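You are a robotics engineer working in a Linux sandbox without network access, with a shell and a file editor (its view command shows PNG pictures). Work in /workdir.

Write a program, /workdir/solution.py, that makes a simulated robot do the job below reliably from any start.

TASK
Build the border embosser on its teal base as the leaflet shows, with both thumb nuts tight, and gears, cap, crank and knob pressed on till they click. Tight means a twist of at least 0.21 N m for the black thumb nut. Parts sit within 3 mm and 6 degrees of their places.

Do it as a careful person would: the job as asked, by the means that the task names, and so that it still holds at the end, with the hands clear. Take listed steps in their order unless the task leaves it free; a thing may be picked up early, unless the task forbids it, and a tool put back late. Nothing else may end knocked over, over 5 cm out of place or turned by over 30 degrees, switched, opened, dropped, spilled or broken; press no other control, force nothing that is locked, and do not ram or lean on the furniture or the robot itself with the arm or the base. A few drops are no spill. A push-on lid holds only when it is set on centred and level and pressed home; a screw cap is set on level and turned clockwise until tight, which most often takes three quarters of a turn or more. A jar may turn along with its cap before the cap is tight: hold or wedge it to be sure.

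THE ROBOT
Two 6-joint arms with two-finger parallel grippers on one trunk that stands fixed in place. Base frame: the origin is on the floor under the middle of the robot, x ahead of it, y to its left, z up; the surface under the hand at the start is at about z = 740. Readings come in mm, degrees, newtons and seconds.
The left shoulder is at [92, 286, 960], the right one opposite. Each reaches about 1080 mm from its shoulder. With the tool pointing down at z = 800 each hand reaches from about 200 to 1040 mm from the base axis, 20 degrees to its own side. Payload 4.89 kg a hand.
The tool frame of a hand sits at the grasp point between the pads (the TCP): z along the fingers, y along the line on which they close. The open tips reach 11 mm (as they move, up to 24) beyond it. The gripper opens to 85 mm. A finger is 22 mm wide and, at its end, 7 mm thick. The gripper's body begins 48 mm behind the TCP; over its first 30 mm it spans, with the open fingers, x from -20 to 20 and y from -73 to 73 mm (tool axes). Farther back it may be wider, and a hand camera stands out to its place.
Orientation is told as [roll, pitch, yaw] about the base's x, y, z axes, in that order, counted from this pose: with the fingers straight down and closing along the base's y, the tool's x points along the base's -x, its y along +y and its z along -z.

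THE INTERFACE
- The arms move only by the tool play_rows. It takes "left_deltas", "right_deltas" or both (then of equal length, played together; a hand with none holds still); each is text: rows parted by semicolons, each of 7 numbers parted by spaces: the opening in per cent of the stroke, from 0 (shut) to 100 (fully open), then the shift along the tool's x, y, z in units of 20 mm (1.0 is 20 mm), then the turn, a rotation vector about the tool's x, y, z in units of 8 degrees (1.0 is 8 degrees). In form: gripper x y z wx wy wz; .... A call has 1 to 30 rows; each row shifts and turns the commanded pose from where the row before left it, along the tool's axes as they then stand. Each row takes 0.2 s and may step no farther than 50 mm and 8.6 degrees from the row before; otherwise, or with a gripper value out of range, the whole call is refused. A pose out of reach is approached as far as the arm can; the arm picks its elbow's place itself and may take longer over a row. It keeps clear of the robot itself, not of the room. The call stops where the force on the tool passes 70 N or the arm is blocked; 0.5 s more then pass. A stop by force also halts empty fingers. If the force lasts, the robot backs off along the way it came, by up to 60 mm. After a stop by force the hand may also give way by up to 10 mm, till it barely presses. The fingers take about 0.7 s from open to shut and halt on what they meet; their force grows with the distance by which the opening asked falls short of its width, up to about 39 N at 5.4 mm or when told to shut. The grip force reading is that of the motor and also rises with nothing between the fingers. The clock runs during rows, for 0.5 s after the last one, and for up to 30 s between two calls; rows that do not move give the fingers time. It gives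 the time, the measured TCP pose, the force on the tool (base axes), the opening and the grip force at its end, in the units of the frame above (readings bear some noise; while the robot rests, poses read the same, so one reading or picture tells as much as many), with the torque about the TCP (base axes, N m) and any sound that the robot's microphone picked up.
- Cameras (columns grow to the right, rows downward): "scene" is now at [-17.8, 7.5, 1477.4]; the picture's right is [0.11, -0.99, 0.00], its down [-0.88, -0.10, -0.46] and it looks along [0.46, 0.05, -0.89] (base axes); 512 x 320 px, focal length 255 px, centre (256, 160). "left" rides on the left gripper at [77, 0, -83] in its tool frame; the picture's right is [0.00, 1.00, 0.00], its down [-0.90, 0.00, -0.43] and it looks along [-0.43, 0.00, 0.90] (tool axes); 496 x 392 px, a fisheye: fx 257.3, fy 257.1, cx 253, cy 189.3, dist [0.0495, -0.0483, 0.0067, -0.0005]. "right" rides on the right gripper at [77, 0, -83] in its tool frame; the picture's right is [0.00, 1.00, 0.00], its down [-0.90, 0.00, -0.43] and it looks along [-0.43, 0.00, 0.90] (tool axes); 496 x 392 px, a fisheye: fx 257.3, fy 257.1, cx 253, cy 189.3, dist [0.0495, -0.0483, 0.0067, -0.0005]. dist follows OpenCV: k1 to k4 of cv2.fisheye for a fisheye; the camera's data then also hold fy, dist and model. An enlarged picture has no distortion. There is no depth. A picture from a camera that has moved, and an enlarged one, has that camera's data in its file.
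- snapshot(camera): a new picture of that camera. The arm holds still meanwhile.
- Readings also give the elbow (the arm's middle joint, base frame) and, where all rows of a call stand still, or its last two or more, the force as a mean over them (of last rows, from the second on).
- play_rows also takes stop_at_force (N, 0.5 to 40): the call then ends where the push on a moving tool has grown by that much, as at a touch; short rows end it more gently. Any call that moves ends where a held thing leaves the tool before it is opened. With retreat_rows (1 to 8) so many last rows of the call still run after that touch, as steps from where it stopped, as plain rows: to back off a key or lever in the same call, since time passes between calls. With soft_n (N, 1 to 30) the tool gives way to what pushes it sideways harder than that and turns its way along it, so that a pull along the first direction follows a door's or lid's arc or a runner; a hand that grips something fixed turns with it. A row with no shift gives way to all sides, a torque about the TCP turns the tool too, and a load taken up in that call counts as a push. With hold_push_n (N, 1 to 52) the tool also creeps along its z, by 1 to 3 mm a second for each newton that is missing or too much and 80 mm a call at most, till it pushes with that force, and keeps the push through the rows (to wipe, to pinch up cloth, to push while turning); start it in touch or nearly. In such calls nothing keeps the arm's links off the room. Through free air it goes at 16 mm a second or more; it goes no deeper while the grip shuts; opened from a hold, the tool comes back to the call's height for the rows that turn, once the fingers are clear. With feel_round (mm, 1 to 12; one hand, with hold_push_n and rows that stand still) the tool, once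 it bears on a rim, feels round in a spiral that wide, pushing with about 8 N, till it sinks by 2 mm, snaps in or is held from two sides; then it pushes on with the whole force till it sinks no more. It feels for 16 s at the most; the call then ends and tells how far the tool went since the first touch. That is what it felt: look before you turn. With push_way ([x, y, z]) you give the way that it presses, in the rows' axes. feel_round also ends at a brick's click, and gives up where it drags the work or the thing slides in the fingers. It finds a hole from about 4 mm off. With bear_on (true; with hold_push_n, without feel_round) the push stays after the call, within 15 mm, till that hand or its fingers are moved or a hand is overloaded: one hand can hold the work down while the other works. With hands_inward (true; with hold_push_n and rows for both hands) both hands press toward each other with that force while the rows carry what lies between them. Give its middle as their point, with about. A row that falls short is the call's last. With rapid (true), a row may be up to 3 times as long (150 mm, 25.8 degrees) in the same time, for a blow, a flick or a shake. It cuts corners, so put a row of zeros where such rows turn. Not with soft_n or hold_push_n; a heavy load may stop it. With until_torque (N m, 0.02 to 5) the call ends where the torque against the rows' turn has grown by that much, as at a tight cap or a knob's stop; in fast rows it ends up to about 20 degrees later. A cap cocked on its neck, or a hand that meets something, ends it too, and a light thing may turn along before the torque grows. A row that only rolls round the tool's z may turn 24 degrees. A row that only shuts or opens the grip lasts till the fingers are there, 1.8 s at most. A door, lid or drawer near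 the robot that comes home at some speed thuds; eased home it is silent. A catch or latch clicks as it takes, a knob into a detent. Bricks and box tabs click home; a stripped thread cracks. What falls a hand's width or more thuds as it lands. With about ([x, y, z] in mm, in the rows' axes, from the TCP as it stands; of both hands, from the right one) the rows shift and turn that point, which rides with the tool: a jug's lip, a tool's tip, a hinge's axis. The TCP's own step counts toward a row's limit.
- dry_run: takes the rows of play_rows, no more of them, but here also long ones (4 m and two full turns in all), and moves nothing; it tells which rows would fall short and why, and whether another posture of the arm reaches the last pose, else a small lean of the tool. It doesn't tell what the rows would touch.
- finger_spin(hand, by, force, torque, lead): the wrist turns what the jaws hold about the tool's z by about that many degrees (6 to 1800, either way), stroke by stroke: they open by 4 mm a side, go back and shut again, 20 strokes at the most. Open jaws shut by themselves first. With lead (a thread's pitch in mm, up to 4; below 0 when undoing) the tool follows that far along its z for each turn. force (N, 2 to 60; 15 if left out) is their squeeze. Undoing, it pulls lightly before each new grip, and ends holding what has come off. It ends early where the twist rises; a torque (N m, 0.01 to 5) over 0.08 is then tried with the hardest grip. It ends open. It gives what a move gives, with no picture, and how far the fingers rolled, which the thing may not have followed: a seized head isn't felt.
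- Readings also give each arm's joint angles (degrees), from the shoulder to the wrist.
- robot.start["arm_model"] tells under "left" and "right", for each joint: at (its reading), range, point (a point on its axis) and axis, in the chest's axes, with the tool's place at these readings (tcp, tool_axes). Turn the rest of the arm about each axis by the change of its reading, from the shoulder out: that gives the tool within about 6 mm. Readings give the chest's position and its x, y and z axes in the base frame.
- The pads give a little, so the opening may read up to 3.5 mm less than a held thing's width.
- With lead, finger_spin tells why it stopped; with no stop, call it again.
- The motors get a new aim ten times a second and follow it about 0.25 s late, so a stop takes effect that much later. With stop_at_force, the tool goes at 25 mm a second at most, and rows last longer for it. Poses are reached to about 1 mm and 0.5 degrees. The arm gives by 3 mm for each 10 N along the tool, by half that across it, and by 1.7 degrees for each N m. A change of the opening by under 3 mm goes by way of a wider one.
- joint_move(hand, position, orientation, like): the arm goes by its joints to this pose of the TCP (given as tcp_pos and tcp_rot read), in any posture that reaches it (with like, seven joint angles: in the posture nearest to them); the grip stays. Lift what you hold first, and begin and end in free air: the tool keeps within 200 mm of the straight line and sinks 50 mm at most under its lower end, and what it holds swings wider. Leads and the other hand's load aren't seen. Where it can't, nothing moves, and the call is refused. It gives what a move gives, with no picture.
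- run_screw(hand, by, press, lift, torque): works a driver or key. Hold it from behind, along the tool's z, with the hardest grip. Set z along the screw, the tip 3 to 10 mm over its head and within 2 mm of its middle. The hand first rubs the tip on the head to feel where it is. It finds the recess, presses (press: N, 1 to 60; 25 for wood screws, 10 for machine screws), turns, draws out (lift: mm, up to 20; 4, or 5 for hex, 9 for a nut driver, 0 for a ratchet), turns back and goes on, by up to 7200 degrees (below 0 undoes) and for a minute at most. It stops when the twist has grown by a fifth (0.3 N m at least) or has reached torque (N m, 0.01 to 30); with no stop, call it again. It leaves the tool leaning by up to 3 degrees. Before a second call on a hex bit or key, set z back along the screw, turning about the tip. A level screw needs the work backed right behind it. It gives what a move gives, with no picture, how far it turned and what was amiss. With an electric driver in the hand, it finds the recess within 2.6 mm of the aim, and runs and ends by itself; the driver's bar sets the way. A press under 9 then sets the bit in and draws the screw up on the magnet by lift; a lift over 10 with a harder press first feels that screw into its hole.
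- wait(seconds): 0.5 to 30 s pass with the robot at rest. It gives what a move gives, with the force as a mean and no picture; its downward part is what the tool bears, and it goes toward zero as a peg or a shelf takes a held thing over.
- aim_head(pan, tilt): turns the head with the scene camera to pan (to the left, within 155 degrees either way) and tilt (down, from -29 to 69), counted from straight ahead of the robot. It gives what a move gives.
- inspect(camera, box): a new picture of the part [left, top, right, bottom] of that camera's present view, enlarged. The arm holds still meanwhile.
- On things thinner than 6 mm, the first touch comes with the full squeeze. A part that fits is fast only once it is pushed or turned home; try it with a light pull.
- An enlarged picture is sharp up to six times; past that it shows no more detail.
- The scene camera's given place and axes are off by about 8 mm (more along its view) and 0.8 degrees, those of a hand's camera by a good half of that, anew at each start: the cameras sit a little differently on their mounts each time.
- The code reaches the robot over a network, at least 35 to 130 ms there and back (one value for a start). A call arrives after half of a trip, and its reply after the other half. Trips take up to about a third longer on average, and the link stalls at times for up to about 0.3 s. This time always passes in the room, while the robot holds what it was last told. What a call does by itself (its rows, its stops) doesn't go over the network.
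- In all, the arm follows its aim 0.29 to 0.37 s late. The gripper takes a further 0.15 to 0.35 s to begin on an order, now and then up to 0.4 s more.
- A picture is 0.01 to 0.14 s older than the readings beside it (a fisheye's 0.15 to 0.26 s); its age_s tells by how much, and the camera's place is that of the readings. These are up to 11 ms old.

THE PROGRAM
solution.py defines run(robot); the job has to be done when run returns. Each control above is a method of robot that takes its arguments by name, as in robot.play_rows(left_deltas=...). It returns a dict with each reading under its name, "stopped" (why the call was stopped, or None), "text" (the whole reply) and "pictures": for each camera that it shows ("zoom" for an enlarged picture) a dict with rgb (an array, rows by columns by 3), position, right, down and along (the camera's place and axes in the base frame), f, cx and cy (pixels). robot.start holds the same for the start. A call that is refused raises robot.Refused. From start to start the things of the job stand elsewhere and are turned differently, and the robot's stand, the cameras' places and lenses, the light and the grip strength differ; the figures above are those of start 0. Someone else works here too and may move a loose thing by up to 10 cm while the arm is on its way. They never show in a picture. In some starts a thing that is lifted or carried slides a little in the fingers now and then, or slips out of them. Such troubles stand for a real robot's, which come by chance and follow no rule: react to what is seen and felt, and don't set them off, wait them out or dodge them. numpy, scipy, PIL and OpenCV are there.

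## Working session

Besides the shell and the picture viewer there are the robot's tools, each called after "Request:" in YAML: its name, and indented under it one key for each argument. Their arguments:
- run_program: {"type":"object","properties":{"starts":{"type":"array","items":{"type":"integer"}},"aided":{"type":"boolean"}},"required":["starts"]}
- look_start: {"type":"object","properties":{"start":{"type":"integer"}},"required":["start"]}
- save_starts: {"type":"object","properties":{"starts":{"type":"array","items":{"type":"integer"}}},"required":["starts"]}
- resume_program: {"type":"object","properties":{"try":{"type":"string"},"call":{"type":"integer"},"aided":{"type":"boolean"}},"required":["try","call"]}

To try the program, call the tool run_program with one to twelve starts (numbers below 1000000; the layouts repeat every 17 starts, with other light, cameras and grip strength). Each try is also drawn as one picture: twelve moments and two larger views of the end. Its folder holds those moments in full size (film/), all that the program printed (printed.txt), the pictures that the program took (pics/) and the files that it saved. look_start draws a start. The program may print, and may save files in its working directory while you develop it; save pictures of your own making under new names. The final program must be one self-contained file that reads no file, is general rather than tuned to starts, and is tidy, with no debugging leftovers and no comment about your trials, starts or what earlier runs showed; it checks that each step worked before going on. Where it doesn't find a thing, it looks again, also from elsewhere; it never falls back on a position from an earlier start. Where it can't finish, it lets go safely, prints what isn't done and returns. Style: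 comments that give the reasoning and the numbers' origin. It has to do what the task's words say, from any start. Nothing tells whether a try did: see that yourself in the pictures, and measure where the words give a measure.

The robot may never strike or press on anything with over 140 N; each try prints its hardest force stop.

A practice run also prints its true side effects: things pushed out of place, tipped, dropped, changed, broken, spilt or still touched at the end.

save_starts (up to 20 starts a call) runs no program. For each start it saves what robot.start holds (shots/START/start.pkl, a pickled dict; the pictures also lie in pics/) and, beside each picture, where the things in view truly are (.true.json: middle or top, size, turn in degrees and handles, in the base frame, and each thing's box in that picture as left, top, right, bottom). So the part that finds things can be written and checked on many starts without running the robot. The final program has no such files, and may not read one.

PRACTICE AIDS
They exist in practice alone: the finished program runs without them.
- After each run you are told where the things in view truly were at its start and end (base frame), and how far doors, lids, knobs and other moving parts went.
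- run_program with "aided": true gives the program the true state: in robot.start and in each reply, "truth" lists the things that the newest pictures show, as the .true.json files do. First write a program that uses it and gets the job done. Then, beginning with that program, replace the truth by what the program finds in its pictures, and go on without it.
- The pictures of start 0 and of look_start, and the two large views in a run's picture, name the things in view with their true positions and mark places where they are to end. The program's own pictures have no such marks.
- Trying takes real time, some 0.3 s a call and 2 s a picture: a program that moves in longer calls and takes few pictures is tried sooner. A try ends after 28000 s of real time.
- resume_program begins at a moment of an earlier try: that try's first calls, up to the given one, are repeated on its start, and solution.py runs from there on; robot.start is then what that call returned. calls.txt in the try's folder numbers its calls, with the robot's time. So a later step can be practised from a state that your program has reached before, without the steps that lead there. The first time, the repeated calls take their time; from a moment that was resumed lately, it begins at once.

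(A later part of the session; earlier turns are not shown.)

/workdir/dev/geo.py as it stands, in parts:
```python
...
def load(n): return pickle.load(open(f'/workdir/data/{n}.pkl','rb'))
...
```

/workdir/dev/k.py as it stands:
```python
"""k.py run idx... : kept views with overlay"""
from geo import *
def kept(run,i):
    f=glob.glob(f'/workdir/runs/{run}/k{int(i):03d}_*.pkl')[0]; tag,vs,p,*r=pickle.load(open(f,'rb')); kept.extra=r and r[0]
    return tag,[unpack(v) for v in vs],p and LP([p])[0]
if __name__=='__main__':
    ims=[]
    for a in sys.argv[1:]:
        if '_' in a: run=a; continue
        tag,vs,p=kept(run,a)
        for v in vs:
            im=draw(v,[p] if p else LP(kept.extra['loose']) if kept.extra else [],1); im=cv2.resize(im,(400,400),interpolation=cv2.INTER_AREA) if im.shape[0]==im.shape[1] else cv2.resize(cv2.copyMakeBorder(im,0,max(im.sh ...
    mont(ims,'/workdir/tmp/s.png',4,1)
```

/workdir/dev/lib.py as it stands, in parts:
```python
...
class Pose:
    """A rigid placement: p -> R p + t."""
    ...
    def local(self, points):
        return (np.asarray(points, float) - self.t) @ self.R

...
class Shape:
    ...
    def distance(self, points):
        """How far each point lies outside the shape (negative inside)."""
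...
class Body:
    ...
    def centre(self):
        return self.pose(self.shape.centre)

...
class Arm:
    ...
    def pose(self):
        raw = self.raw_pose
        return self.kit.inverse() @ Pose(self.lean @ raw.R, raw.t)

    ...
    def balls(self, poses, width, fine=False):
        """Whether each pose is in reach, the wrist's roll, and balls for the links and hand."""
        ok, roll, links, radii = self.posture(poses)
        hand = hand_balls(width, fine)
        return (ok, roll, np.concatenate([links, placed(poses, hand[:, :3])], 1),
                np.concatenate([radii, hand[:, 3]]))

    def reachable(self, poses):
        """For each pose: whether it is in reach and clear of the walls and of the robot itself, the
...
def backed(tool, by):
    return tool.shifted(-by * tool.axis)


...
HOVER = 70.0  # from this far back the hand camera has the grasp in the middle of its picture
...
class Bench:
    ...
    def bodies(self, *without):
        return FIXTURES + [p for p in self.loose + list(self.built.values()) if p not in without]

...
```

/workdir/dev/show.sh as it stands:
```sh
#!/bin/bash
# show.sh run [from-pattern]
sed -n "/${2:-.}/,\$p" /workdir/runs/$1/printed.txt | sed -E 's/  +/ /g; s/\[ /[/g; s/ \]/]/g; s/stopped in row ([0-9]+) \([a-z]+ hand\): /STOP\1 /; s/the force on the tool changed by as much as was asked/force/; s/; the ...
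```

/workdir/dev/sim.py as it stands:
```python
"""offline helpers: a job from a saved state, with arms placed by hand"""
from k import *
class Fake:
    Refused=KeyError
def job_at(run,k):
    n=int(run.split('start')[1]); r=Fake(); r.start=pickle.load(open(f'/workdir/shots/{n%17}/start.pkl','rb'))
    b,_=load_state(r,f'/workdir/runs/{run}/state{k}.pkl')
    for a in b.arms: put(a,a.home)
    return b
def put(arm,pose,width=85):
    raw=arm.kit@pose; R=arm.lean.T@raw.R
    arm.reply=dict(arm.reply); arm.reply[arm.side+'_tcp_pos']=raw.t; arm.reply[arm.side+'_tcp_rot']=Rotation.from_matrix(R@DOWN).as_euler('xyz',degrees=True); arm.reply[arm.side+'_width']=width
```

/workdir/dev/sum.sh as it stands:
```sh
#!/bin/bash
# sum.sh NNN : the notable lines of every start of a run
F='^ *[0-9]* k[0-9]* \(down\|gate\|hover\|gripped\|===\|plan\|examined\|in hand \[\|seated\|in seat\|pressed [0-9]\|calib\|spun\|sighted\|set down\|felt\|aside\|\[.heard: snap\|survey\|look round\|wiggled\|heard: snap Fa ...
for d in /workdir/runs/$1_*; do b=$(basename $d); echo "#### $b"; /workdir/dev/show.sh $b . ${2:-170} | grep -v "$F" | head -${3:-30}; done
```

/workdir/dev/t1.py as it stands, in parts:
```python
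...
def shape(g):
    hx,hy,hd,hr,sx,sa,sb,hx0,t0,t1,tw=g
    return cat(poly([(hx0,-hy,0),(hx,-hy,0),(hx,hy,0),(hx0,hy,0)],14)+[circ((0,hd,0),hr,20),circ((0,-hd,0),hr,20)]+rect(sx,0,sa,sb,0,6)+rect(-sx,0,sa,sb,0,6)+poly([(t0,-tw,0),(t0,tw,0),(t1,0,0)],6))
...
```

Request:
run_program:
  starts: [119,110,111,112,113,114,115,116]

```text
start 119: the program ran to its end; ended at 1500 s after 731 calls; force stops 0; side effects: none; picture: runs/024_start119/film.png
truly, at the start (base frame, mm): bronze bush middle [507.0, 404.0, 748.0], turned 169.0 degrees; bronze bush middle [251.0, -59.0, 758.0], turned -64.0 degrees; bronze bush middle [211.0, 59.0, 747.0], turned -14.0 degrees; bronze bush middle [197.0, -159.0, 747.0], turned -167.0 degrees; brass pattern roller middle [366.0, 415.0, 795.0], turned -118.0 degrees; black pressure roller middle [531.0, 166.0, 755.0], turned 4.0 degrees; white strip guide middle [436.0, 450.0, 764.0], turned -95.0 degrees; spacer tube middle [516.0, 295.0, 766.0], turned -156.0 degrees; white strip guide middle [397.0, -75.0, 775.0], turned 91.0 degrees; spacer tube middle [251.0, 47.0, 777.0], turned -71.0 degrees; teal bridge plate middle [297.0, 80.0, 764.0], turned -90.0 degrees; black thumb nut middle [206.0, 345.0, 749.0], turned -80.0 degrees; black thumb nut middle [514.0, -99.0, 754.0], turned 76.0 degrees; orange gear middle [428.0, -225.0, 759.0], turned -94.0 degrees; yellow gear middle [258.0, 232.0, 759.0], turned 15.0 degrees; black spindle cap middle [208.0, 182.0, 746.0], turned 63.0 degrees
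truly, at the end (base frame, mm): bronze bush middle [427.0, 96.0, 765.0], turned 100.0 degrees; bronze bush middle [427.0, 64.0, 765.0], turned -17.0 degrees; bronze bush middle [427.0, 96.0, 827.0], turned -32.0 degrees; bronze bush middle [427.0, 64.0, 827.0], turned -104.0 degrees; brass pattern roller middle [427.0, 96.0, 814.0], turned -176.0 degrees; black pressure roller middle [426.0, 64.0, 810.0], turned 105.0 degrees; white strip guide middle [460.0, 80.0, 782.0], turned -90.0 degrees; spacer tube middle [427.0, 150.0, 793.0], turned 160.0 degrees; white strip guide middle [393.0, 80.0, 782.0], turned 90.0 degrees; spacer tube middle [426.0, 10.0, 793.0], turned -68.0 degrees; teal bridge plate middle [427.0, 80.0, 824.0], turned -90.0 degrees; black thumb nut middle [427.0, 150.0, 838.0], turned -152.0 degrees; black thumb nut middle [427.0, 10.0, 838.0], turned -8.0 degrees; orange gear middle [427.0, 96.0, 844.0], turned -52.0 degrees; yellow gear middle [426.0, 64.0, 844.0], turned -28.0 degrees; black spindle cap middle [426.0, 64.0, 858.0], turned -55.0 degrees

start 110: the program ran to its end; ended at 1465 s after 734 calls; force stops 1, the hardest at 70 N; side effects: none; picture: runs/024_start110/film.png
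truly, at the start (base frame, mm): bronze bush middle [616.0, 174.0, 747.0], turned 34.0 degrees; bronze bush middle [551.0, -256.0, 747.0], turned 4.0 degrees; bronze bush middle [568.0, 430.0, 747.0], turned -111.0 degrees; bronze bush middle [446.0, -167.0, 758.0], turned 89.0 degrees; brass pattern roller middle [427.0, 250.0, 806.0], turned -7.0 degrees; black pressure roller middle [612.0, -34.0, 791.0], turned -154.0 degrees; white strip guide middle [353.0, 195.0, 775.0], turned -100.0 degrees; spacer tube middle [483.0, 258.0, 777.0], turned -100.0 degrees; white strip guide middle [509.0, -312.0, 746.0], turned -157.0 degrees; spacer tube middle [474.0, -273.0, 749.0], turned 166.0 degrees; teal bridge plate middle [397.0, 80.0, 764.0], turned -90.0 degrees; black thumb nut middle [318.0, 376.0, 749.0], turned -70.0 degrees; black thumb nut middle [323.0, -200.0, 749.0], turned -47.0 degrees; orange gear middle [332.0, 132.0, 755.0], turned -14.0 degrees; yellow gear middle [508.0, 207.0, 759.0], turned -96.0 degrees; black spindle cap middle [516.0, 397.0, 757.0], turned 162.0 degrees
truly, at the end (base frame, mm): bronze bush middle [527.0, 96.0, 827.0], turned 10.0 degrees; bronze bush middle [528.0, 64.0, 827.0], turned -21.0 degrees; bronze bush middle [527.0, 64.0, 765.0], turned 114.0 degrees; bronze bush middle [527.0, 96.0, 765.0], turned 135.0 degrees; brass pattern roller middle [527.0, 96.0, 814.0], turned -24.0 degrees; black pressure roller middle [527.0, 64.0, 810.0], turned -79.0 degrees; white strip guide middle [560.0, 80.0, 782.0], turned -90.0 degrees; spacer tube middle [528.0, 150.0, 793.0], turned -148.0 degrees; white strip guide middle [494.0, 80.0, 782.0], turned -91.0 degrees; spacer tube middle [527.0, 10.0, 793.0], turned -173.0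 degrees; teal bridge plate middle [528.0, 80.0, 824.0], turned -90.0 degrees; black thumb nut middle [526.0, 10.0, 838.0], turned -104.0 degrees; black thumb nut middle [528.0, 150.0, 838.0], turned -54.0 degrees; orange gear middle [527.0, 96.0, 844.0], turned -57.0 degrees; yellow gear middle [527.0, 64.0, 844.0], turned -110.0 degrees; black spindle cap middle [527.0, 64.0, 858.0], turned 116.0 degrees

start 111: the program ran to its end; ended at 1531 s after 735 calls; force stops 0; side effects: none; picture: runs/024_start111/film.png
truly, at the start (base frame, mm): bronze bush middle [297.0, -167.0, 747.0], turned 30.0 degrees; bronze bush middle [590.0, -290.0, 758.0], turned 176.0 degrees; bronze bush middle [350.0, -6.0, 758.0], turned 6.0 degrees; bronze bush middle [467.0, -221.0, 758.0], turned 146.0 degrees; brass pattern roller middle [328.0, 258.0, 795.0], turned 66.0 degrees; black pressure roller middle [614.0, 59.0, 791.0], turned 80.0 degrees; white strip guide middle [430.0, 188.0, 775.0], turned 94.0 degrees; spacer tube middle [627.0, 151.0, 758.0], turned -141.0 degrees; white strip guide middle [435.0, -301.0, 775.0], turned -42.0 degrees; spacer tube middle [631.0, -260.0, 749.0], turned 88.0 degrees; teal bridge plate middle [397.0, -20.0, 764.0], turned -90.0 degrees; black thumb nut middle [321.0, 182.0, 749.0], turned 12.0 degrees; black thumb nut middle [511.0, 133.0, 760.0], turned -121.0 degrees; orange gear middle [317.0, 48.0, 748.0], turned -125.0 degrees; yellow gear middle [538.0, 351.0, 748.0], turned -106.0 degrees; black spindle cap middle [444.0, 276.0, 757.0], turned 100.0 degrees
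truly, at the end (base frame, mm): bronze bush middle [527.0, -4.0, 765.0], turned 46.0 degrees; bronze bush middle [527.0, -5.0, 827.0], turned -149.0 degrees; bronze bush middle [527.0, -36.0, 765.0], turned -86.0 degrees; bronze bush middle [527.0, -36.0, 827.0], turned -153.0 degrees; brass pattern roller middle [527.0, -4.0, 814.0], turned 28.0 degrees; black pressure roller middle [527.0, -36.0, 810.0], turned 21.0 degrees; white strip guide middle [559.0, -20.0, 782.0], turned 90.0 degrees; spacer tube middle [527.0, 50.0, 793.0], turned -162.0 degrees; white strip guide middle [493.0, -20.0, 782.0], turned -90.0 degrees; spacer tube middle [526.0, -90.0, 793.0], turned 116.0 degrees; teal bridge plate middle [527.0, -21.0, 824.0], turned -90.0 degrees; black thumb nut middle [527.0, 50.0, 838.0], turned -71.0 degrees; black thumb nut middle [526.0, -90.0, 838.0], turned -162.0 degrees; orange gear middle [527.0, -4.0, 844.0], turned -152.0 degrees; yellow gear middle [527.0, -36.0, 844.0], turned 163.0 degrees; black spindle cap middle [527.0, -36.0, 858.0], turned 40.0 degrees

start 112: the program ran to its end; ended at 1556 s after 799 calls; force stops 0; side effects: none; picture: runs/024_start112/film.png
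truly, at the start (base frame, mm): bronze bush middle [578.0, 353.0, 747.0], turned -115.0 degrees; bronze bush middle [546.0, 50.0, 747.0], turned -2.0 degrees; bronze bush middle [545.0, 277.0, 747.0], turned -106.0 degrees; bronze bush middle [583.0, -242.0, 748.0], turned -144.0 degrees; brass pattern roller middle [673.0, 210.0, 806.0], turned -141.0 degrees; black pressure roller middle [667.0, -161.0, 802.0], turned -60.0 degrees; white strip guide middle [809.0, 197.0, 775.0], turned 179.0 degrees; spacer tube middle [565.0, 321.0, 749.0], turned 80.0 degrees; white strip guide middle [808.0, -310.0, 764.0], turned -127.0 degrees; spacer tube middle [565.0, -93.0, 749.0], turned 85.0 degrees; teal bridge plate middle [647.0, 30.0, 764.0], turned -90.0 degrees; black thumb nut middle [573.0, -4.0, 749.0], turned -48.0 degrees; black thumb nut middle [869.0, -112.0, 754.0], turned -90.0 degrees; orange gear middle [703.0, -268.0, 759.0], turned -6.0 degrees; yellow gear middle [747.0, 337.0, 759.0], turned 72.0 degrees; black spindle cap middle [679.0, 424.0, 746.0], turned 54.0 degrees
truly, at the end (base frame, mm): bronze bush middle [777.0, 46.0, 827.0], turned -110.0 degrees; bronze bush middle [777.0, 14.0, 765.0], turned 49.0 degrees; bronze bush middle [777.0, 46.0, 765.0], turned -166.0 degrees; bronze bush middle [777.0, 14.0, 827.0], turned -108.0 degrees; brass pattern roller middle [777.0, 46.0, 814.0], turned -156.0 degrees; black pressure roller middle [777.0, 14.0, 810.0], turned 12.0 degrees; white strip guide middle [743.0, 30.0, 782.0], turned 90.0 degrees; spacer tube middle [776.0, -40.0, 793.0], turned 95.0 degrees; white strip guide middle [810.0, 30.0, 782.0], turned -91.0 degrees; spacer tube middle [777.0, 100.0, 793.0], turned 150.0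 degrees; teal bridge plate middle [777.0, 31.0, 824.0], turned -90.0 degrees; black thumb nut middle [777.0, 100.0, 838.0], turned -77.0 degrees; black thumb nut middle [777.0, -40.0, 838.0], turned -144.0 degrees; orange gear middle [777.0, 46.0, 844.0], turned 20.0 degrees; yellow gear middle [777.0, 14.0, 844.0], turned -8.0 degrees; black spindle cap middle [777.0, 14.0, 858.0], turned 7.0 degrees

start 113: the program ran to its end; ended at 1102 s after 666 calls; force stops 0; side effects: mill guide1 is still touched; picture: runs/024_start113/film.png
truly, at the start (base frame, mm): bronze bush middle [426.0, 48.0, 758.0], turned -59.0 degrees; bronze bush middle [511.0, -201.0, 749.0], turned -78.0 degrees; bronze bush middle [450.0, 92.0, 758.0], turned -104.0 degrees; bronze bush middle [348.0, -289.0, 758.0], turned 109.0 degrees; brass pattern roller middle [285.0, 245.0, 806.0], turned -136.0 degrees; black pressure roller middle [334.0, -401.0, 791.0], turned -132.0 degrees; white strip guide middle [316.0, 99.0, 775.0], turned 42.0 degrees; spacer tube middle [233.0, -64.0, 766.0], turned 24.0 degrees; white strip guide middle [200.0, -297.0, 764.0], turned -47.0 degrees; spacer tube middle [206.0, -146.0, 749.0], turned 95.0 degrees; teal bridge plate middle [297.0, -70.0, 764.0], turned -90.0 degrees; black thumb nut middle [360.0, 272.0, 749.0], turned -103.0 degrees; black thumb nut middle [400.0, -242.0, 760.0], turned -54.0 degrees; orange gear middle [427.0, -364.0, 759.0], turned -146.0 degrees; yellow gear middle [236.0, 101.0, 756.0], turned 178.0 degrees; black spindle cap middle [203.0, -107.0, 746.0], turned 106.0 degrees
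truly, at the end (base frame, mm): bronze bush middle [426.0, 48.0, 758.0], turned -59.0 degrees; bronze bush middle [511.0, -201.0, 749.0], turned -78.0 degrees; bronze bush middle [427.0, -90.0, 765.0], turned -118.0 degrees; bronze bush middle [427.0, -58.0, 765.0], turned 153.0 degrees; brass pattern roller middle [285.0, 245.0, 806.0], turned -136.0 degrees; black pressure roller middle [334.0, -401.0, 791.0], turned -132.0 degrees; white strip guide middle [460.0, -73.0, 782.0], turned 90.0 degrees; spacer tube middle [233.0, -64.0, 766.0], turned 24.0 degrees; white strip guide middle [177.0, -335.0, 764.0], turned -57.0 degrees; spacer tube middle [206.0, -146.0, 749.0], turned 95.0 degrees; teal bridge plate middle [297.0, -70.0, 764.0], turned -90.0 degrees; black thumb nut middle [360.0, 272.0, 749.0], turned -103.0 degrees; black thumb nut middle [400.0, -242.0, 760.0], turned -54.0 degrees; orange gear middle [427.0, -364.0, 759.0], turned -146.0 degrees; yellow gear middle [236.0, 101.0, 756.0], turned 177.0 degrees; black spindle cap middle [203.0, -107.0, 746.0], turned 106.0 degrees

start 114: the program ran to its end; ended at 1639 s after 808 calls; force stops 0; side effects: none; picture: runs/024_start114/film.png
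truly, at the start (base frame, mm): bronze bush middle [425.0, 198.0, 758.0], turned -165.0 degrees; bronze bush middle [201.0, 122.0, 747.0], turned -18.0 degrees; bronze bush middle [369.0, 237.0, 758.0], turned -14.0 degrees; bronze bush middle [446.0, -271.0, 747.0], turned 155.0 degrees; brass pattern roller middle [289.0, 266.0, 806.0], turned -140.0 degrees; black pressure roller middle [341.0, -67.0, 802.0], turned -10.0 degrees; white strip guide middle [210.0, 250.0, 764.0], turned 9.0 degrees; spacer tube middle [517.0, 281.0, 766.0], turned -13.0 degrees; white strip guide middle [496.0, -29.0, 775.0], turned 4.0 degrees; spacer tube middle [409.0, -187.0, 777.0], turned -68.0 degrees; teal bridge plate middle [297.0, 80.0, 764.0], turned -90.0 degrees; black thumb nut middle [405.0, 363.0, 760.0], turned 159.0 degrees; black thumb nut middle [346.0, -257.0, 754.0], turned 5.0 degrees; orange gear middle [221.0, -62.0, 748.0], turned 137.0 degrees; yellow gear middle [553.0, 393.0, 748.0], turned 27.0 degrees; black spindle cap middle [335.0, 394.0, 757.0], turned -91.0 degrees
truly, at the end (base frame, mm): bronze bush middle [427.0, 96.0, 827.0], turned -101.0 degrees; bronze bush middle [426.0, 64.0, 765.0], turned -119.0 degrees; bronze bush middle [427.0, 96.0, 765.0], turned -157.0 degrees; brass pattern roller middle [427.0, 96.0, 814.0], turned -170.0 degrees; black pressure roller middle [426.0, 64.0, 810.0], turned 50.0 degrees; white strip guide middle [394.0, 80.0, 782.0], turned 90.0 degrees; spacer tube middle [427.0, 150.0, 793.0], turned -58.0 degrees; white strip guide middle [459.0, 79.0, 782.0], turned 89.0 degrees; spacer tube middle [427.0, 10.0, 793.0], turned -52.0 degrees; teal bridge plate middle [426.0, 80.0, 824.0], turned 90.0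 degrees; black thumb nut middle [427.0, 150.0, 838.0], turned 79.0 degrees; black thumb nut middle [426.0, 10.0, 838.0], turned -127.0 degrees; orange gear middle [427.0, 96.0, 844.0], turned -174.0 degrees; yellow gear middle [426.0, 64.0, 844.0], turned -63.0 degrees; black spindle cap middle [426.0, 64.0, 858.0], turned -122.0 degrees; silver crank middle [427.0, 72.0, 872.0], turned -89.0 degrees

start 115: the program ran to its end; ended at 1443 s after 709 calls; force stops 0; side effects: none; picture: runs/024_start115/film.png
truly, at the start (base frame, mm): bronze bush middle [258.0, -230.0, 758.0], turned -165.0 degrees; bronze bush middle [311.0, -203.0, 758.0], turned -147.0 degrees; bronze bush middle [239.0, 321.0, 747.0], turned 119.0 degrees; bronze bush middle [490.0, -220.0, 758.0], turned -142.0 degrees; brass pattern roller middle [387.0, 331.0, 795.0], turned 118.0 degrees; black pressure roller middle [401.0, -370.0, 791.0], turned 147.0 degrees; white strip guide middle [344.0, 260.0, 775.0], turned 66.0 degrees; spacer tube middle [482.0, 310.0, 766.0], turned 20.0 degrees; white strip guide middle [449.0, -180.0, 775.0], turned -165.0 degrees; spacer tube middle [500.0, 120.0, 777.0], turned 151.0 degrees; teal bridge plate middle [297.0, -20.0, 764.0], turned -90.0 degrees; black thumb nut middle [557.0, 225.0, 749.0], turned 164.0 degrees; black thumb nut middle [231.0, 118.0, 751.0], turned -4.0 degrees; orange gear middle [211.0, -112.0, 748.0], turned -37.0 degrees; yellow gear middle [212.0, 23.0, 748.0], turned -14.0 degrees; black spindle cap middle [291.0, 158.0, 757.0], turned 73.0 degrees
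truly, at the end (base frame, mm): bronze bush middle [427.0, -36.0, 765.0], turned 149.0 degrees; bronze bush middle [427.0, -3.0, 765.0], turned -117.0 degrees; bronze bush middle [426.0, -36.0, 827.0], turned 15.0 degrees; bronze bush middle [427.0, -4.0, 827.0], turned -117.0 degrees; brass pattern roller middle [427.0, -3.0, 814.0], turned 74.0 degrees; black pressure roller middle [426.0, -35.0, 810.0], turned -122.0 degrees; white strip guide middle [393.0, -20.0, 782.0], turned 90.0 degrees; spacer tube middle [427.0, -90.0, 793.0], turned -25.0 degrees; white strip guide middle [460.0, -19.0, 782.0], turned -90.0 degrees; spacer tube middle [427.0, 50.0, 793.0], turned 122.0 degrees; teal bridge plate middle [427.0, -20.0, 824.0], turned -90.0 degrees; black thumb nut middle [427.0, 50.0, 838.0], turned 138.0 degrees; black thumb nut middle [427.0, -90.0, 838.0], turned -96.0 degrees; orange gear middle [427.0, -3.0, 844.0], turned -12.0 degrees; yellow gear middle [426.0, -35.0, 844.0], turned -69.0 degrees; black spindle cap middle [426.0, -35.0, 858.0], turned 103.0 degrees

start 116: the program ran to its end; ended at 1601 s after 824 calls; force stops 0; side effects: none; picture: runs/024_start116/film.png
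truly, at the start (base frame, mm): bronze bush middle [312.0, -37.0, 747.0], turned -168.0 degrees; bronze bush middle [344.0, 36.0, 758.0], turned 40.0 degrees; bronze bush middle [610.0, 324.0, 747.0], turned 56.0 degrees; bronze bush middle [312.0, -130.0, 747.0], turned 12.0 degrees; brass pattern roller middle [308.0, 137.0, 795.0], turned 169.0 degrees; black pressure roller middle [502.0, -238.0, 802.0], turned -170.0 degrees; white strip guide middle [456.0, 288.0, 775.0], turned 115.0 degrees; spacer tube middle [404.0, 287.0, 777.0], turned -64.0 degrees; white strip guide middle [621.0, -190.0, 764.0], turned -100.0 degrees; spacer tube middle [614.0, -259.0, 766.0], turned 167.0 degrees; teal bridge plate middle [397.0, -20.0, 764.0], turned -90.0 degrees; black thumb nut middle [315.0, 286.0, 749.0], turned 30.0 degrees; black thumb nut middle [530.0, -176.0, 760.0], turned 136.0 degrees; orange gear middle [613.0, -124.0, 755.0], turned -164.0 degrees; yellow gear middle [480.0, 342.0, 748.0], turned 132.0 degrees; black spindle cap middle [426.0, 173.0, 757.0], turned -116.0 degrees
truly, at the end (base frame, mm): bronze bush middle [527.0, -4.0, 827.0], turned -167.0 degrees; bronze bush middle [527.0, -36.0, 765.0], turned -25.0 degrees; bronze bush middle [527.0, -4.0, 765.0], turned -19.0 degrees; bronze bush middle [527.0, -36.0, 827.0], turned 57.0 degrees; brass pattern roller middle [527.0, -4.0, 814.0], turned 169.0 degrees; black pressure roller middle [527.0, -37.0, 810.0], turned -95.0 degrees; white strip guide middle [494.0, -20.0, 782.0], turned 90.0 degrees; spacer tube middle [527.0, 50.0, 793.0], turned -109.0 degrees; white strip guide middle [560.0, -20.0, 782.0], turned -90.0 degrees; spacer tube middle [527.0, -90.0, 793.0], turned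 -138.0 degrees; teal bridge plate middle [526.0, -20.0, 824.0], turned -90.0 degrees; black thumb nut middle [527.0, -90.0, 838.0], turned -36.0 degrees; black thumb nut middle [527.0, 50.0, 838.0], turned 34.0 degrees; orange gear middle [527.0, -4.0, 844.0], turned -127.0 degrees; yellow gear middle [527.0, -37.0, 844.0], turned 2.0 degrees; black spindle cap middle [527.0, -37.0, 858.0], turned -134.0 degrees
```

```bash
cd /workdir
dev/sum.sh 024 190 40 | grep -v "FINAL\|crank off" | uniq | cut -c1-190 | awk '/dry run/{n++; if(n>5) next} /####/{n=0} {print}'
```

```text
#### 024_start110
 625 k25 in hand SLID [-0.77 -0.26 1.57] 9.17 0.9 0.81 30.0
The embosser is built.
#### 024_start111
bridge: the bridge has left the grip
 1098 k61 fallen []
The embosser is built.
#### 024_start112
 1185 k76 in hand SLID [1.02 0.45 -2.08] -0.07 0.95 0.79 21.0
 1649 k96 in hand SLID [-1.33 0.63 1.99] 0.09 0.89 0.93 27.3
The embosser is built.
#### 024_start113
 604 k21 short [10.44 3.76 -28.07] STOP14 the arm was blocked (forearm on something outside) (rebased)
near guide: the fingers did not get down to the guide
 642 k23 fallen []
 683 k25 short [13.44 1.15 -12.49] STOP6 the arm was blocked (forearm on something outside) (rebased)
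near guide: the fingers did not get down to the guide
 717 k27 fallen []
 763 k29 short [13.14 1.9 -10.48] STOP8 the arm was blocked (forearm on something outside) (rebased)
near guide: the fingers did not get down to the guide
 793 k31 fallen []
 827 k33 short [2.9 -2.25 -3.94] STOP5 the arm was blocked (forearm on something outside) (rebased)
near guide: the fingers did not get down to the guide
 855 k35 fallen []
 897 k36 nudge guide [-227.46 -226.83 24.34] [-0. -66. 0.] [-217.36 -193.81 29.38] 155.0 3.05
 923 k36 nudged [0.29 -66.67 -0.85] [0.1 0.5 0.3]
near guide: no guide is to be seen
 1262 k46 fallen []
near guide: no guide is to be seen
Stopped: the near guide could not be put in.
Not done: near guide, brass roller, black roller, left spacer, right spacer, bridge, left bush in the bridge, right bush in the bridge, left thumb nut, right thumb nut, orange gear, yellow g
#### 024_start114
The embosser is built.
#### 024_start115
The embosser is built.
#### 024_start116
yellow gear: the fingers missed the yellow gear
 1980 k104 fallen []
 2124 k116 in hand SLID [-0.39 0.07 2.74] -5.97 0.78 0.96 17.4
The embosser is built.
#### 024_start119
 799 k37 in hand SLID [-0.59 -0.33 2.51] 0.97 0.91 0.95 7.4
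The embosser is built.
```

```bash
cd /workdir; dev/show.sh 024_start113 "step 3" 170 | grep -E "plan|examined|hover|look round|nudge" | head -20;  echo; dev/show.sh 024_start110 . 210 | grep -B3 -A3 -E "70 N|limit" | head -20; echo; dev/show.sh 024_start114 "step 8" 170 | head -8; cat runs/024_*/printed.txt | grep -c "dry run"
```

```text
 581 k20 examined guide [-226.71 -227.07 24.22] 0 [('guide', array([-0.14, 0.03, 0.08]), 0, 0.84, 0.81)]
 587 k20 plan left False 29.8 60 8.39 5 7.48
 599 k20 hover [-0.71 0.09 0.02] 0.87
 606 k21 look round [-155.15 -153.15 87.93]
 662 k24 examined guide [-226.8 -227.1 24.33] 0 [('guide', array([-0.25, -0.09, 0.09]), 0, 0.81, 0.71)]
 667 k24 plan left False 29.8 60 21.82 5 8.47
 676 k24 hover [-0.67 0.26 0.07] 0.89
 684 k25 look round [-161.97 -164.85 96.13]
 740 k28 examined guide [-225.72 -226.37 26.66] 1 [('guide', array([-1.66, -0.73, -2.21]), 0, 0.81, 0.76)]
 749 k28 plan left False 29.8 60 21.82 5 10.44
 757 k28 hover [-0.13 0.25 0.06] 0.87
 764 k29 look round [-163.17 -166.84 95.33]
 811 k32 examined guide [-226.9 -226.96 24.3] 0 [('guide', array([-0.35, -0.05, 0.1]), 0, 0.81, 0.85)]
 816 k32 plan left False 29.8 60 21.82 5 12.46
 823 k32 hover [-0.35 0.06 0.09] 0.89
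 829 k33 look round [-161.47 -168.85 83.33]
 874 k36 examined guide [-227.03 -227.18 24.33] 0 [('guide', array([-0.43, 0.35, 0.01]), 0, 0.81, 0.83)]
 897 k36 nudge guide [-227.46 -226.83 24.34] [-0. -66. 0.] [-217.36 -193.81 29.38] 155.0 3.05
 923 k36 nudged [0.29 -66.67 -0.85] [0.1 0.5 0.3]
 1216 k43 look round [-3.75 -176.64 274.03]


 958 k53 === step 8 bridge after call 366
 983 k54 examined bridge [-130. 0. 24.] 0 [('bridge', array([0.11, -0.14, 0.76]), 0, 0.98, 0.92)]
 984 k54 plan right False 38 15 1.21 5 3.57
 993 k54 hover [0.17 0.39 -0.06] 0.98
 1002 k55 gripped 38 37.9 41.7 [0.25 -0.59 -0.35] [-0.1 0.6 0.5]
 1009 k55 in hand [-0.21 -0.12 0.18] -0.13 0.95 0.95 37.9
 1009 k56 aside [30. -380. 2.] 0.0
 1018 k56 in hand [0.2 -0.13 0.56] -0.04 0.93 0.94 37.9
0
```

View /workdir/runs/024_start113/film.png

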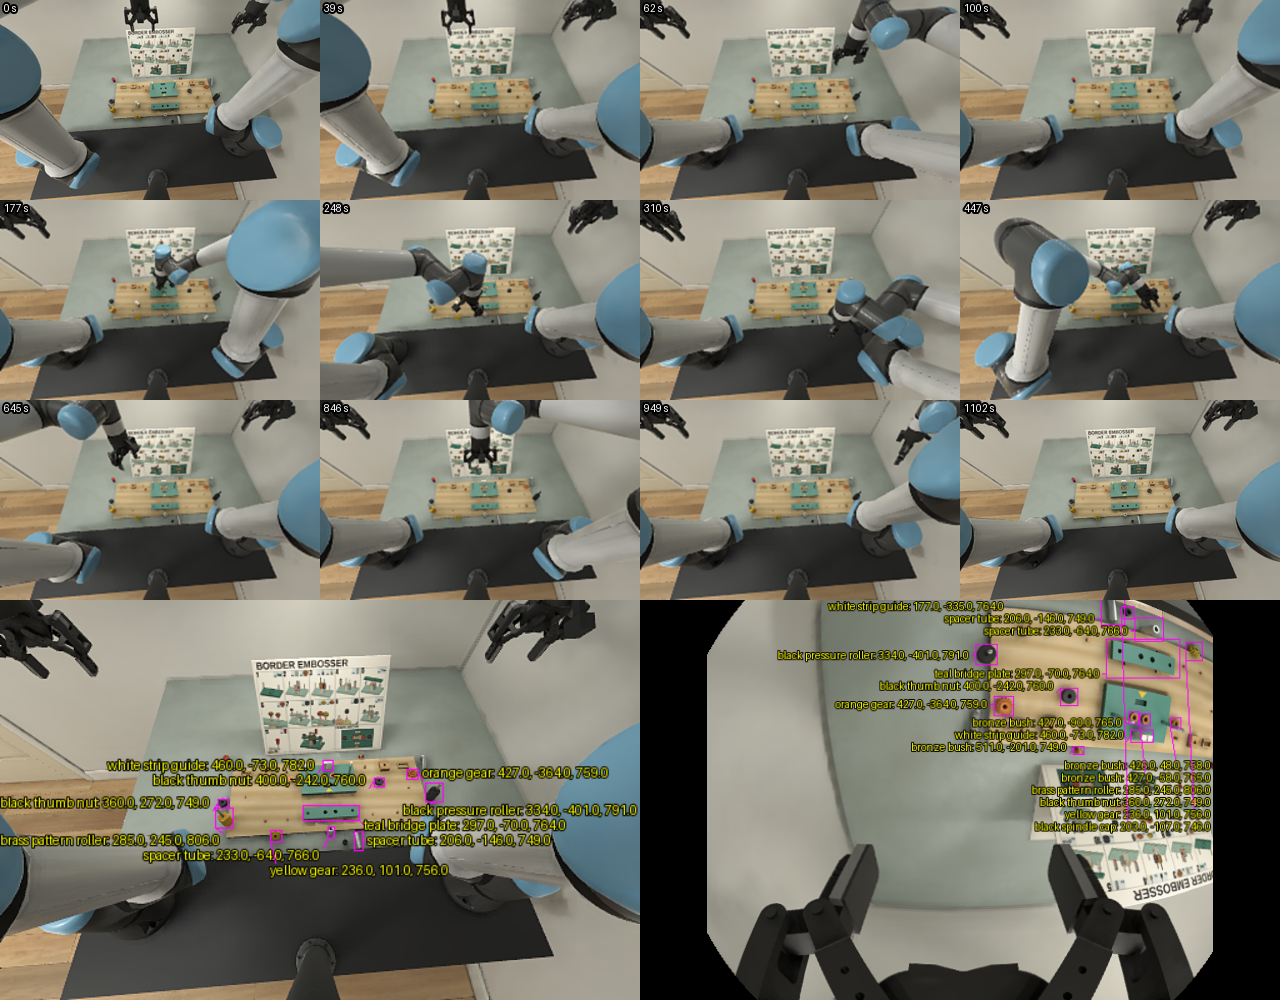

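```bash
cd /workdir; dev/show.sh 018_start62 "step 2" 140 | grep -E "plan|examined guide" | head -6; cd dev; export OMP_NUM_THREADS=1; cat > t57.py <<'EOF'
from sim import *
b=job_at('024_start113',3); L,R=b.arms
def report(arm,pose,w=40):
    ok,roll,pts,rad=arm.balls([pose],w); out=[]
    for k,body in enumerate(b.bodies()):
        d=body.shape.distance(body.pose.local(pts[0][:25]))-rad[:25]; out.append((round(d.min()),int(d.argmin()),getattr(getattr(body,'kind',0),'name',k),body.centre.round()))
    out.sort(key=lambda o:o[0]); print('  roll',roll.round(),'own',arm.reachable([pose])[2].round(),out[:3]); return pts[0]
for i,off in ((21,[10.44,3.76,-28.07]),(25,[13.44,1.15,-12.49]),(33,[2.9,-2.25,-3.94])):
    tag,vs,p=kept('024_start113',i); hov=vs[0].blockers[0].pose; tool=backed(hov,-HOVER); print(i,tool.t,'axis',tool.axis,'x',tool.R[:,0])
    report(L,hov); pts=report(L,tool); report(L,Pose(tool.R,tool(off)))
print(pts[[9,10,13,17,18,19,20,21,22,24]].round())
EOF
python t57.py; python - <<'EOF'
import pickle
s=pickle.load(open('/workdir/shots/11/start.pkl','rb')); m=s['arm_model']['left']
for k in m: print(k,m[k])
EOF
```

```text
 268 k14 examined guide [-110.73 169.02 35.39] 0 [('guide', array([-0.16, -0.21, 1.73]), 1, 0.66, 0.93)]
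 269 k14 plan left True 29.8 0 19.64 5 0.92
 291 k17 examined guide [-111. 168.86 35.38] 1 [('guide', array([-0.69, 0.24, 0.07]), 1, 0.81, 0.96)]
 292 k17 plan right True 11.9 0 19.64 5 1.0
 314 k20 examined guide [-110.79 169.62 35.75] 1 [('guide', array([-0.23, -0.15, -0.43]), 1, 0.85, 0.99)]
 314 k20 plan right True 29.8 0 19.64 5 1.08
21 [-207.79 -210.29   32.6 ] axis [-0.63 -0.59 -0.5 ] x [-0.37 -0.34  0.87]
  roll [82.] own [33.] [(36, 24, 12, array([  0., -70.,  64.])), (61, 18, 4, array([ 0., 70., 64.])), (82, 22, 'guide', array([33.,  0., 42.]))]
  roll [93.] own [21.] [(8, 17, 4, array([ 0., 70., 64.])), (27, 22, 12, array([  0., -70.,  64.])), (65, 20, 'spacer', array([-194.,    6.,   26.]))]
  roll [90.] own [33.] [(37, 17, 4, array([ 0., 70., 64.])), (41, 22, 12, array([  0., -70.,  64.])), (89, 24, 2, array([-6.,  0., 19.]))]
25 [-211.37 -207.42   45.12] axis [-0.64 -0.59 -0.49] x [-0.36 -0.34  0.87]
  roll [81.] own [33.] [(48, 24, 12, array([  0., -70.,  64.])), (73, 18, 4, array([ 0., 70., 64.])), (93, 22, 'guide', array([33.,  0., 42.]))]
  roll [93.] own [17.] [(20, 17, 4, array([ 0., 70., 64.])), (37, 22, 12, array([  0., -70.,  64.])), (75, 20, 'spacer', array([-194.,    6.,   26.]))]
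  roll [92.] own [25.] [(38, 17, 4, array([ 0., 70., 64.])), (51, 22, 12, array([  0., -70.,  64.])), (94, 20, 'spacer', array([-194.,    6.,   26.]))]
33 [-209.53 -210.86   46.73] axis [-0.63 -0.6  -0.49] x [-0.36 -0.33  0.87]
  roll [82.] own [33.] [(47, 24, 12, array([  0., -70.,  64.])), (72, 18, 4, array([ 0., 70., 64.])), (93, 22, 'guide', array([33.,  0., 42.]))]
  roll [94.] own [19.] [(18, 17, 4, array([ 0., 70., 64.])), (37, 22, 12, array([  0., -70.,  64.])), (75, 20, 'spacer', array([-194.,    6.,   26.]))]
  roll [93.] own [23.] [(22, 17, 4, array([ 0., 70., 64.])), (39, 22, 12, array([  0., -70.,  64.])), (80, 20, 'spacer', array([-194.,    6.,   26.]))]
[[-257.  157.  497.]
 [-159.  243.  497.]
 [-102.  179.  352.]
 [ -27.   93.  160.]
 [ -72.   53.  160.]
 [-122.    9.  160.]
 [-135.   24.  158.]
 [ -89.  -29.  163.]
 [ -56.  -66.  166.]
 [ -82.  -90.  146.]]
at [21.58, 13.49, 0.0, 86.68, 100.17, 89.99, 21.6]
range [[-170.0, 170.0], [-95.0, 112.0], [0.0, 0.0], [2.0, 164.0], [-66.0, 273.0], [-170.0, 170.0], [-175.0, 175.0]]
point [[60.0, 420.0, 0.0], [9.2, 291.7, 0.0], [9.2, 291.7, 0.0], [149.6, 377.0, 413.3], [508.4, 235.1, 344.1], [461.7, 117.0, 344.1], [554.7, 80.2, 244.1]]
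axis [[0.0, 0.0, -1.0], [0.3678, 0.9299, 0.0], [0.0, 0.0, 0.0], [0.3678, 0.9299, 0.0], [-0.3678, -0.9299, 0.0], [0.9299, -0.3678, 0.0001], [0.0, 0.0002, 1.0]]
slides [False, False, False, False, False, False, False]
tcp [554.7, 80.2, 102.1]
tool_axes [[-1.0, -0.0004, 0.0], [-0.0004, 1.0, -0.0002], [0.0, -0.0002, -1.0]]
```

```bash
cd /workdir; ls runs/024_start113/film | tr '\n' ' '; python - <<'EOF'
from PIL import Image
import glob
f=sorted(glob.glob('/workdir/runs/024_start113/film/*'))
im=Image.open(f[7]); print(f[7],im.size); w,h=im.size
im.crop((int(w*.3),int(h*.1),int(w*.8),int(h*.75))).resize((900,730),Image.LANCZOS).save('/workdir/tmp/s.png')
EOF
awk '$2>395 && $2<460' runs/024_start113/calls.txt | tr '\n' ';'
```

```text
00_0s.png 01_39s.png 02_62s.png 03_100s.png 04_177s.png 05_248s.png 06_310s.png 07_447s.png 08_645s.png 09_846s.png 10_949s.png 11_1102s.png /workdir/runs/024_start113/film/07_447s.png (640, 400)
236 396.5 s play_rows;237 396.6 s dry_run;238 399.2 s play_rows;239 399.3 s inspect;240 399.4 s dry_run;241 401.9 s play_rows;242 402.0 s inspect;243 407.4 s dry_run;244 410.3 s play_rows;245 410.4 s dry_run;246 414.4 s play_rows;247 414.5 s inspect;248 414.6 s dry_run;249 416.8 s play_rows;250 416.9 s inspect;251 422.2 s dry_run;252 426.1 s play_rows;253 426.3 s dry_run;254 429.2 s play_rows;255 429.3 s inspect;256 429.4 s dry_run;257 431.6 s play_rows;258 431.7 s inspect;259 438.8 s dry_run;260 441.7 s play_rows;261 441.9 s dry_run;262 446.8 s play_rows;263 446.9 s inspect;264 450.3 s play_rows;265 453.8 s play_rows;266 454.9 s play_rows;267 456.7 s play_rows;268 456.8 s dry_run;
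```

View /workdir/tmp/s.png

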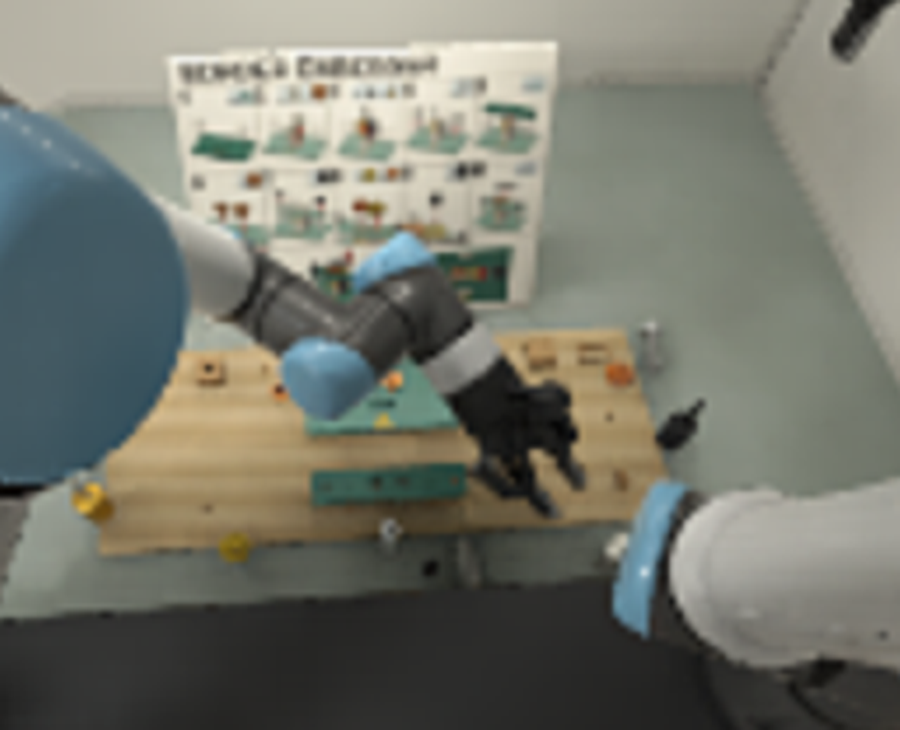

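```bash
cd /workdir; wc -l src/*.py dev/hook.py; cat build.sh; cat dev/r1.py; ls runs | tail -20
```

```text
    97 src/00_head.py
   202 src/10_shapes.py
   101 src/15_kinds.py
   202 src/20_view.py
   437 src/30_fit.py
   325 src/40_arm.py
   249 src/50_moves.py
   271 src/60_grasps.py
    60 src/65_seats.py
   333 src/70_bench.py
   362 src/80_job.py
    41 dev/hook.py
  2680 total
#!/bin/bash
# build.sh [extra dev file...]: concatenates the sources
cd /workdir; cat src/*.py dev/hook.py > dev/lib.py; cat dev/lib.py "$@" > solution.py

import traceback
_run = run
_leave = Job.leave
def final_look(self):
    try:
        if len(self.built) == len(SEATS):
            arm = self.arms[0] if np.linalg.norm(self.arms[0].pose.t - self.arms[0].home.t) > 20 else self.arms[1]
            views = view_pair(arm, np.array([0, 0, 115.]), 190, 300, 90 * arm.sign, self.bodies())
            out = []
            for s in SEATS[-7:]:
                p = fit(Part(s.kind, s.pose), views, self.bodies(self.built[s])[1:], springs((2, 2, 2), (1.5, 1.5, 5)))
                out.append(f'{s.kind.name} {(p.pose.t - s.pose.t).round(1)} {p.sharp:.2f}' + (f' yaw {p.pose.yaw:.1f}' if s.kind is CRANK else ''))
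            note('FINAL', ' | '.join(out)); keep('final', views, None, self)
    except Trouble as t: print('final look', t)
    _leave(self)
Job.leave = final_look
def run(robot):
    try:
        _run(Counted(robot))
    except Exception:
        print(traceback.format_exc())
    print(' ' * 2500)
022_start86
022_start89
022_start94
022_start98
023_start102
023_start103
023_start104
023_start105
023_start106
023_start107
023_start108
023_start109
024_start110
024_start111
024_start112
024_start113
024_start114
024_start115
024_start116
024_start119
```

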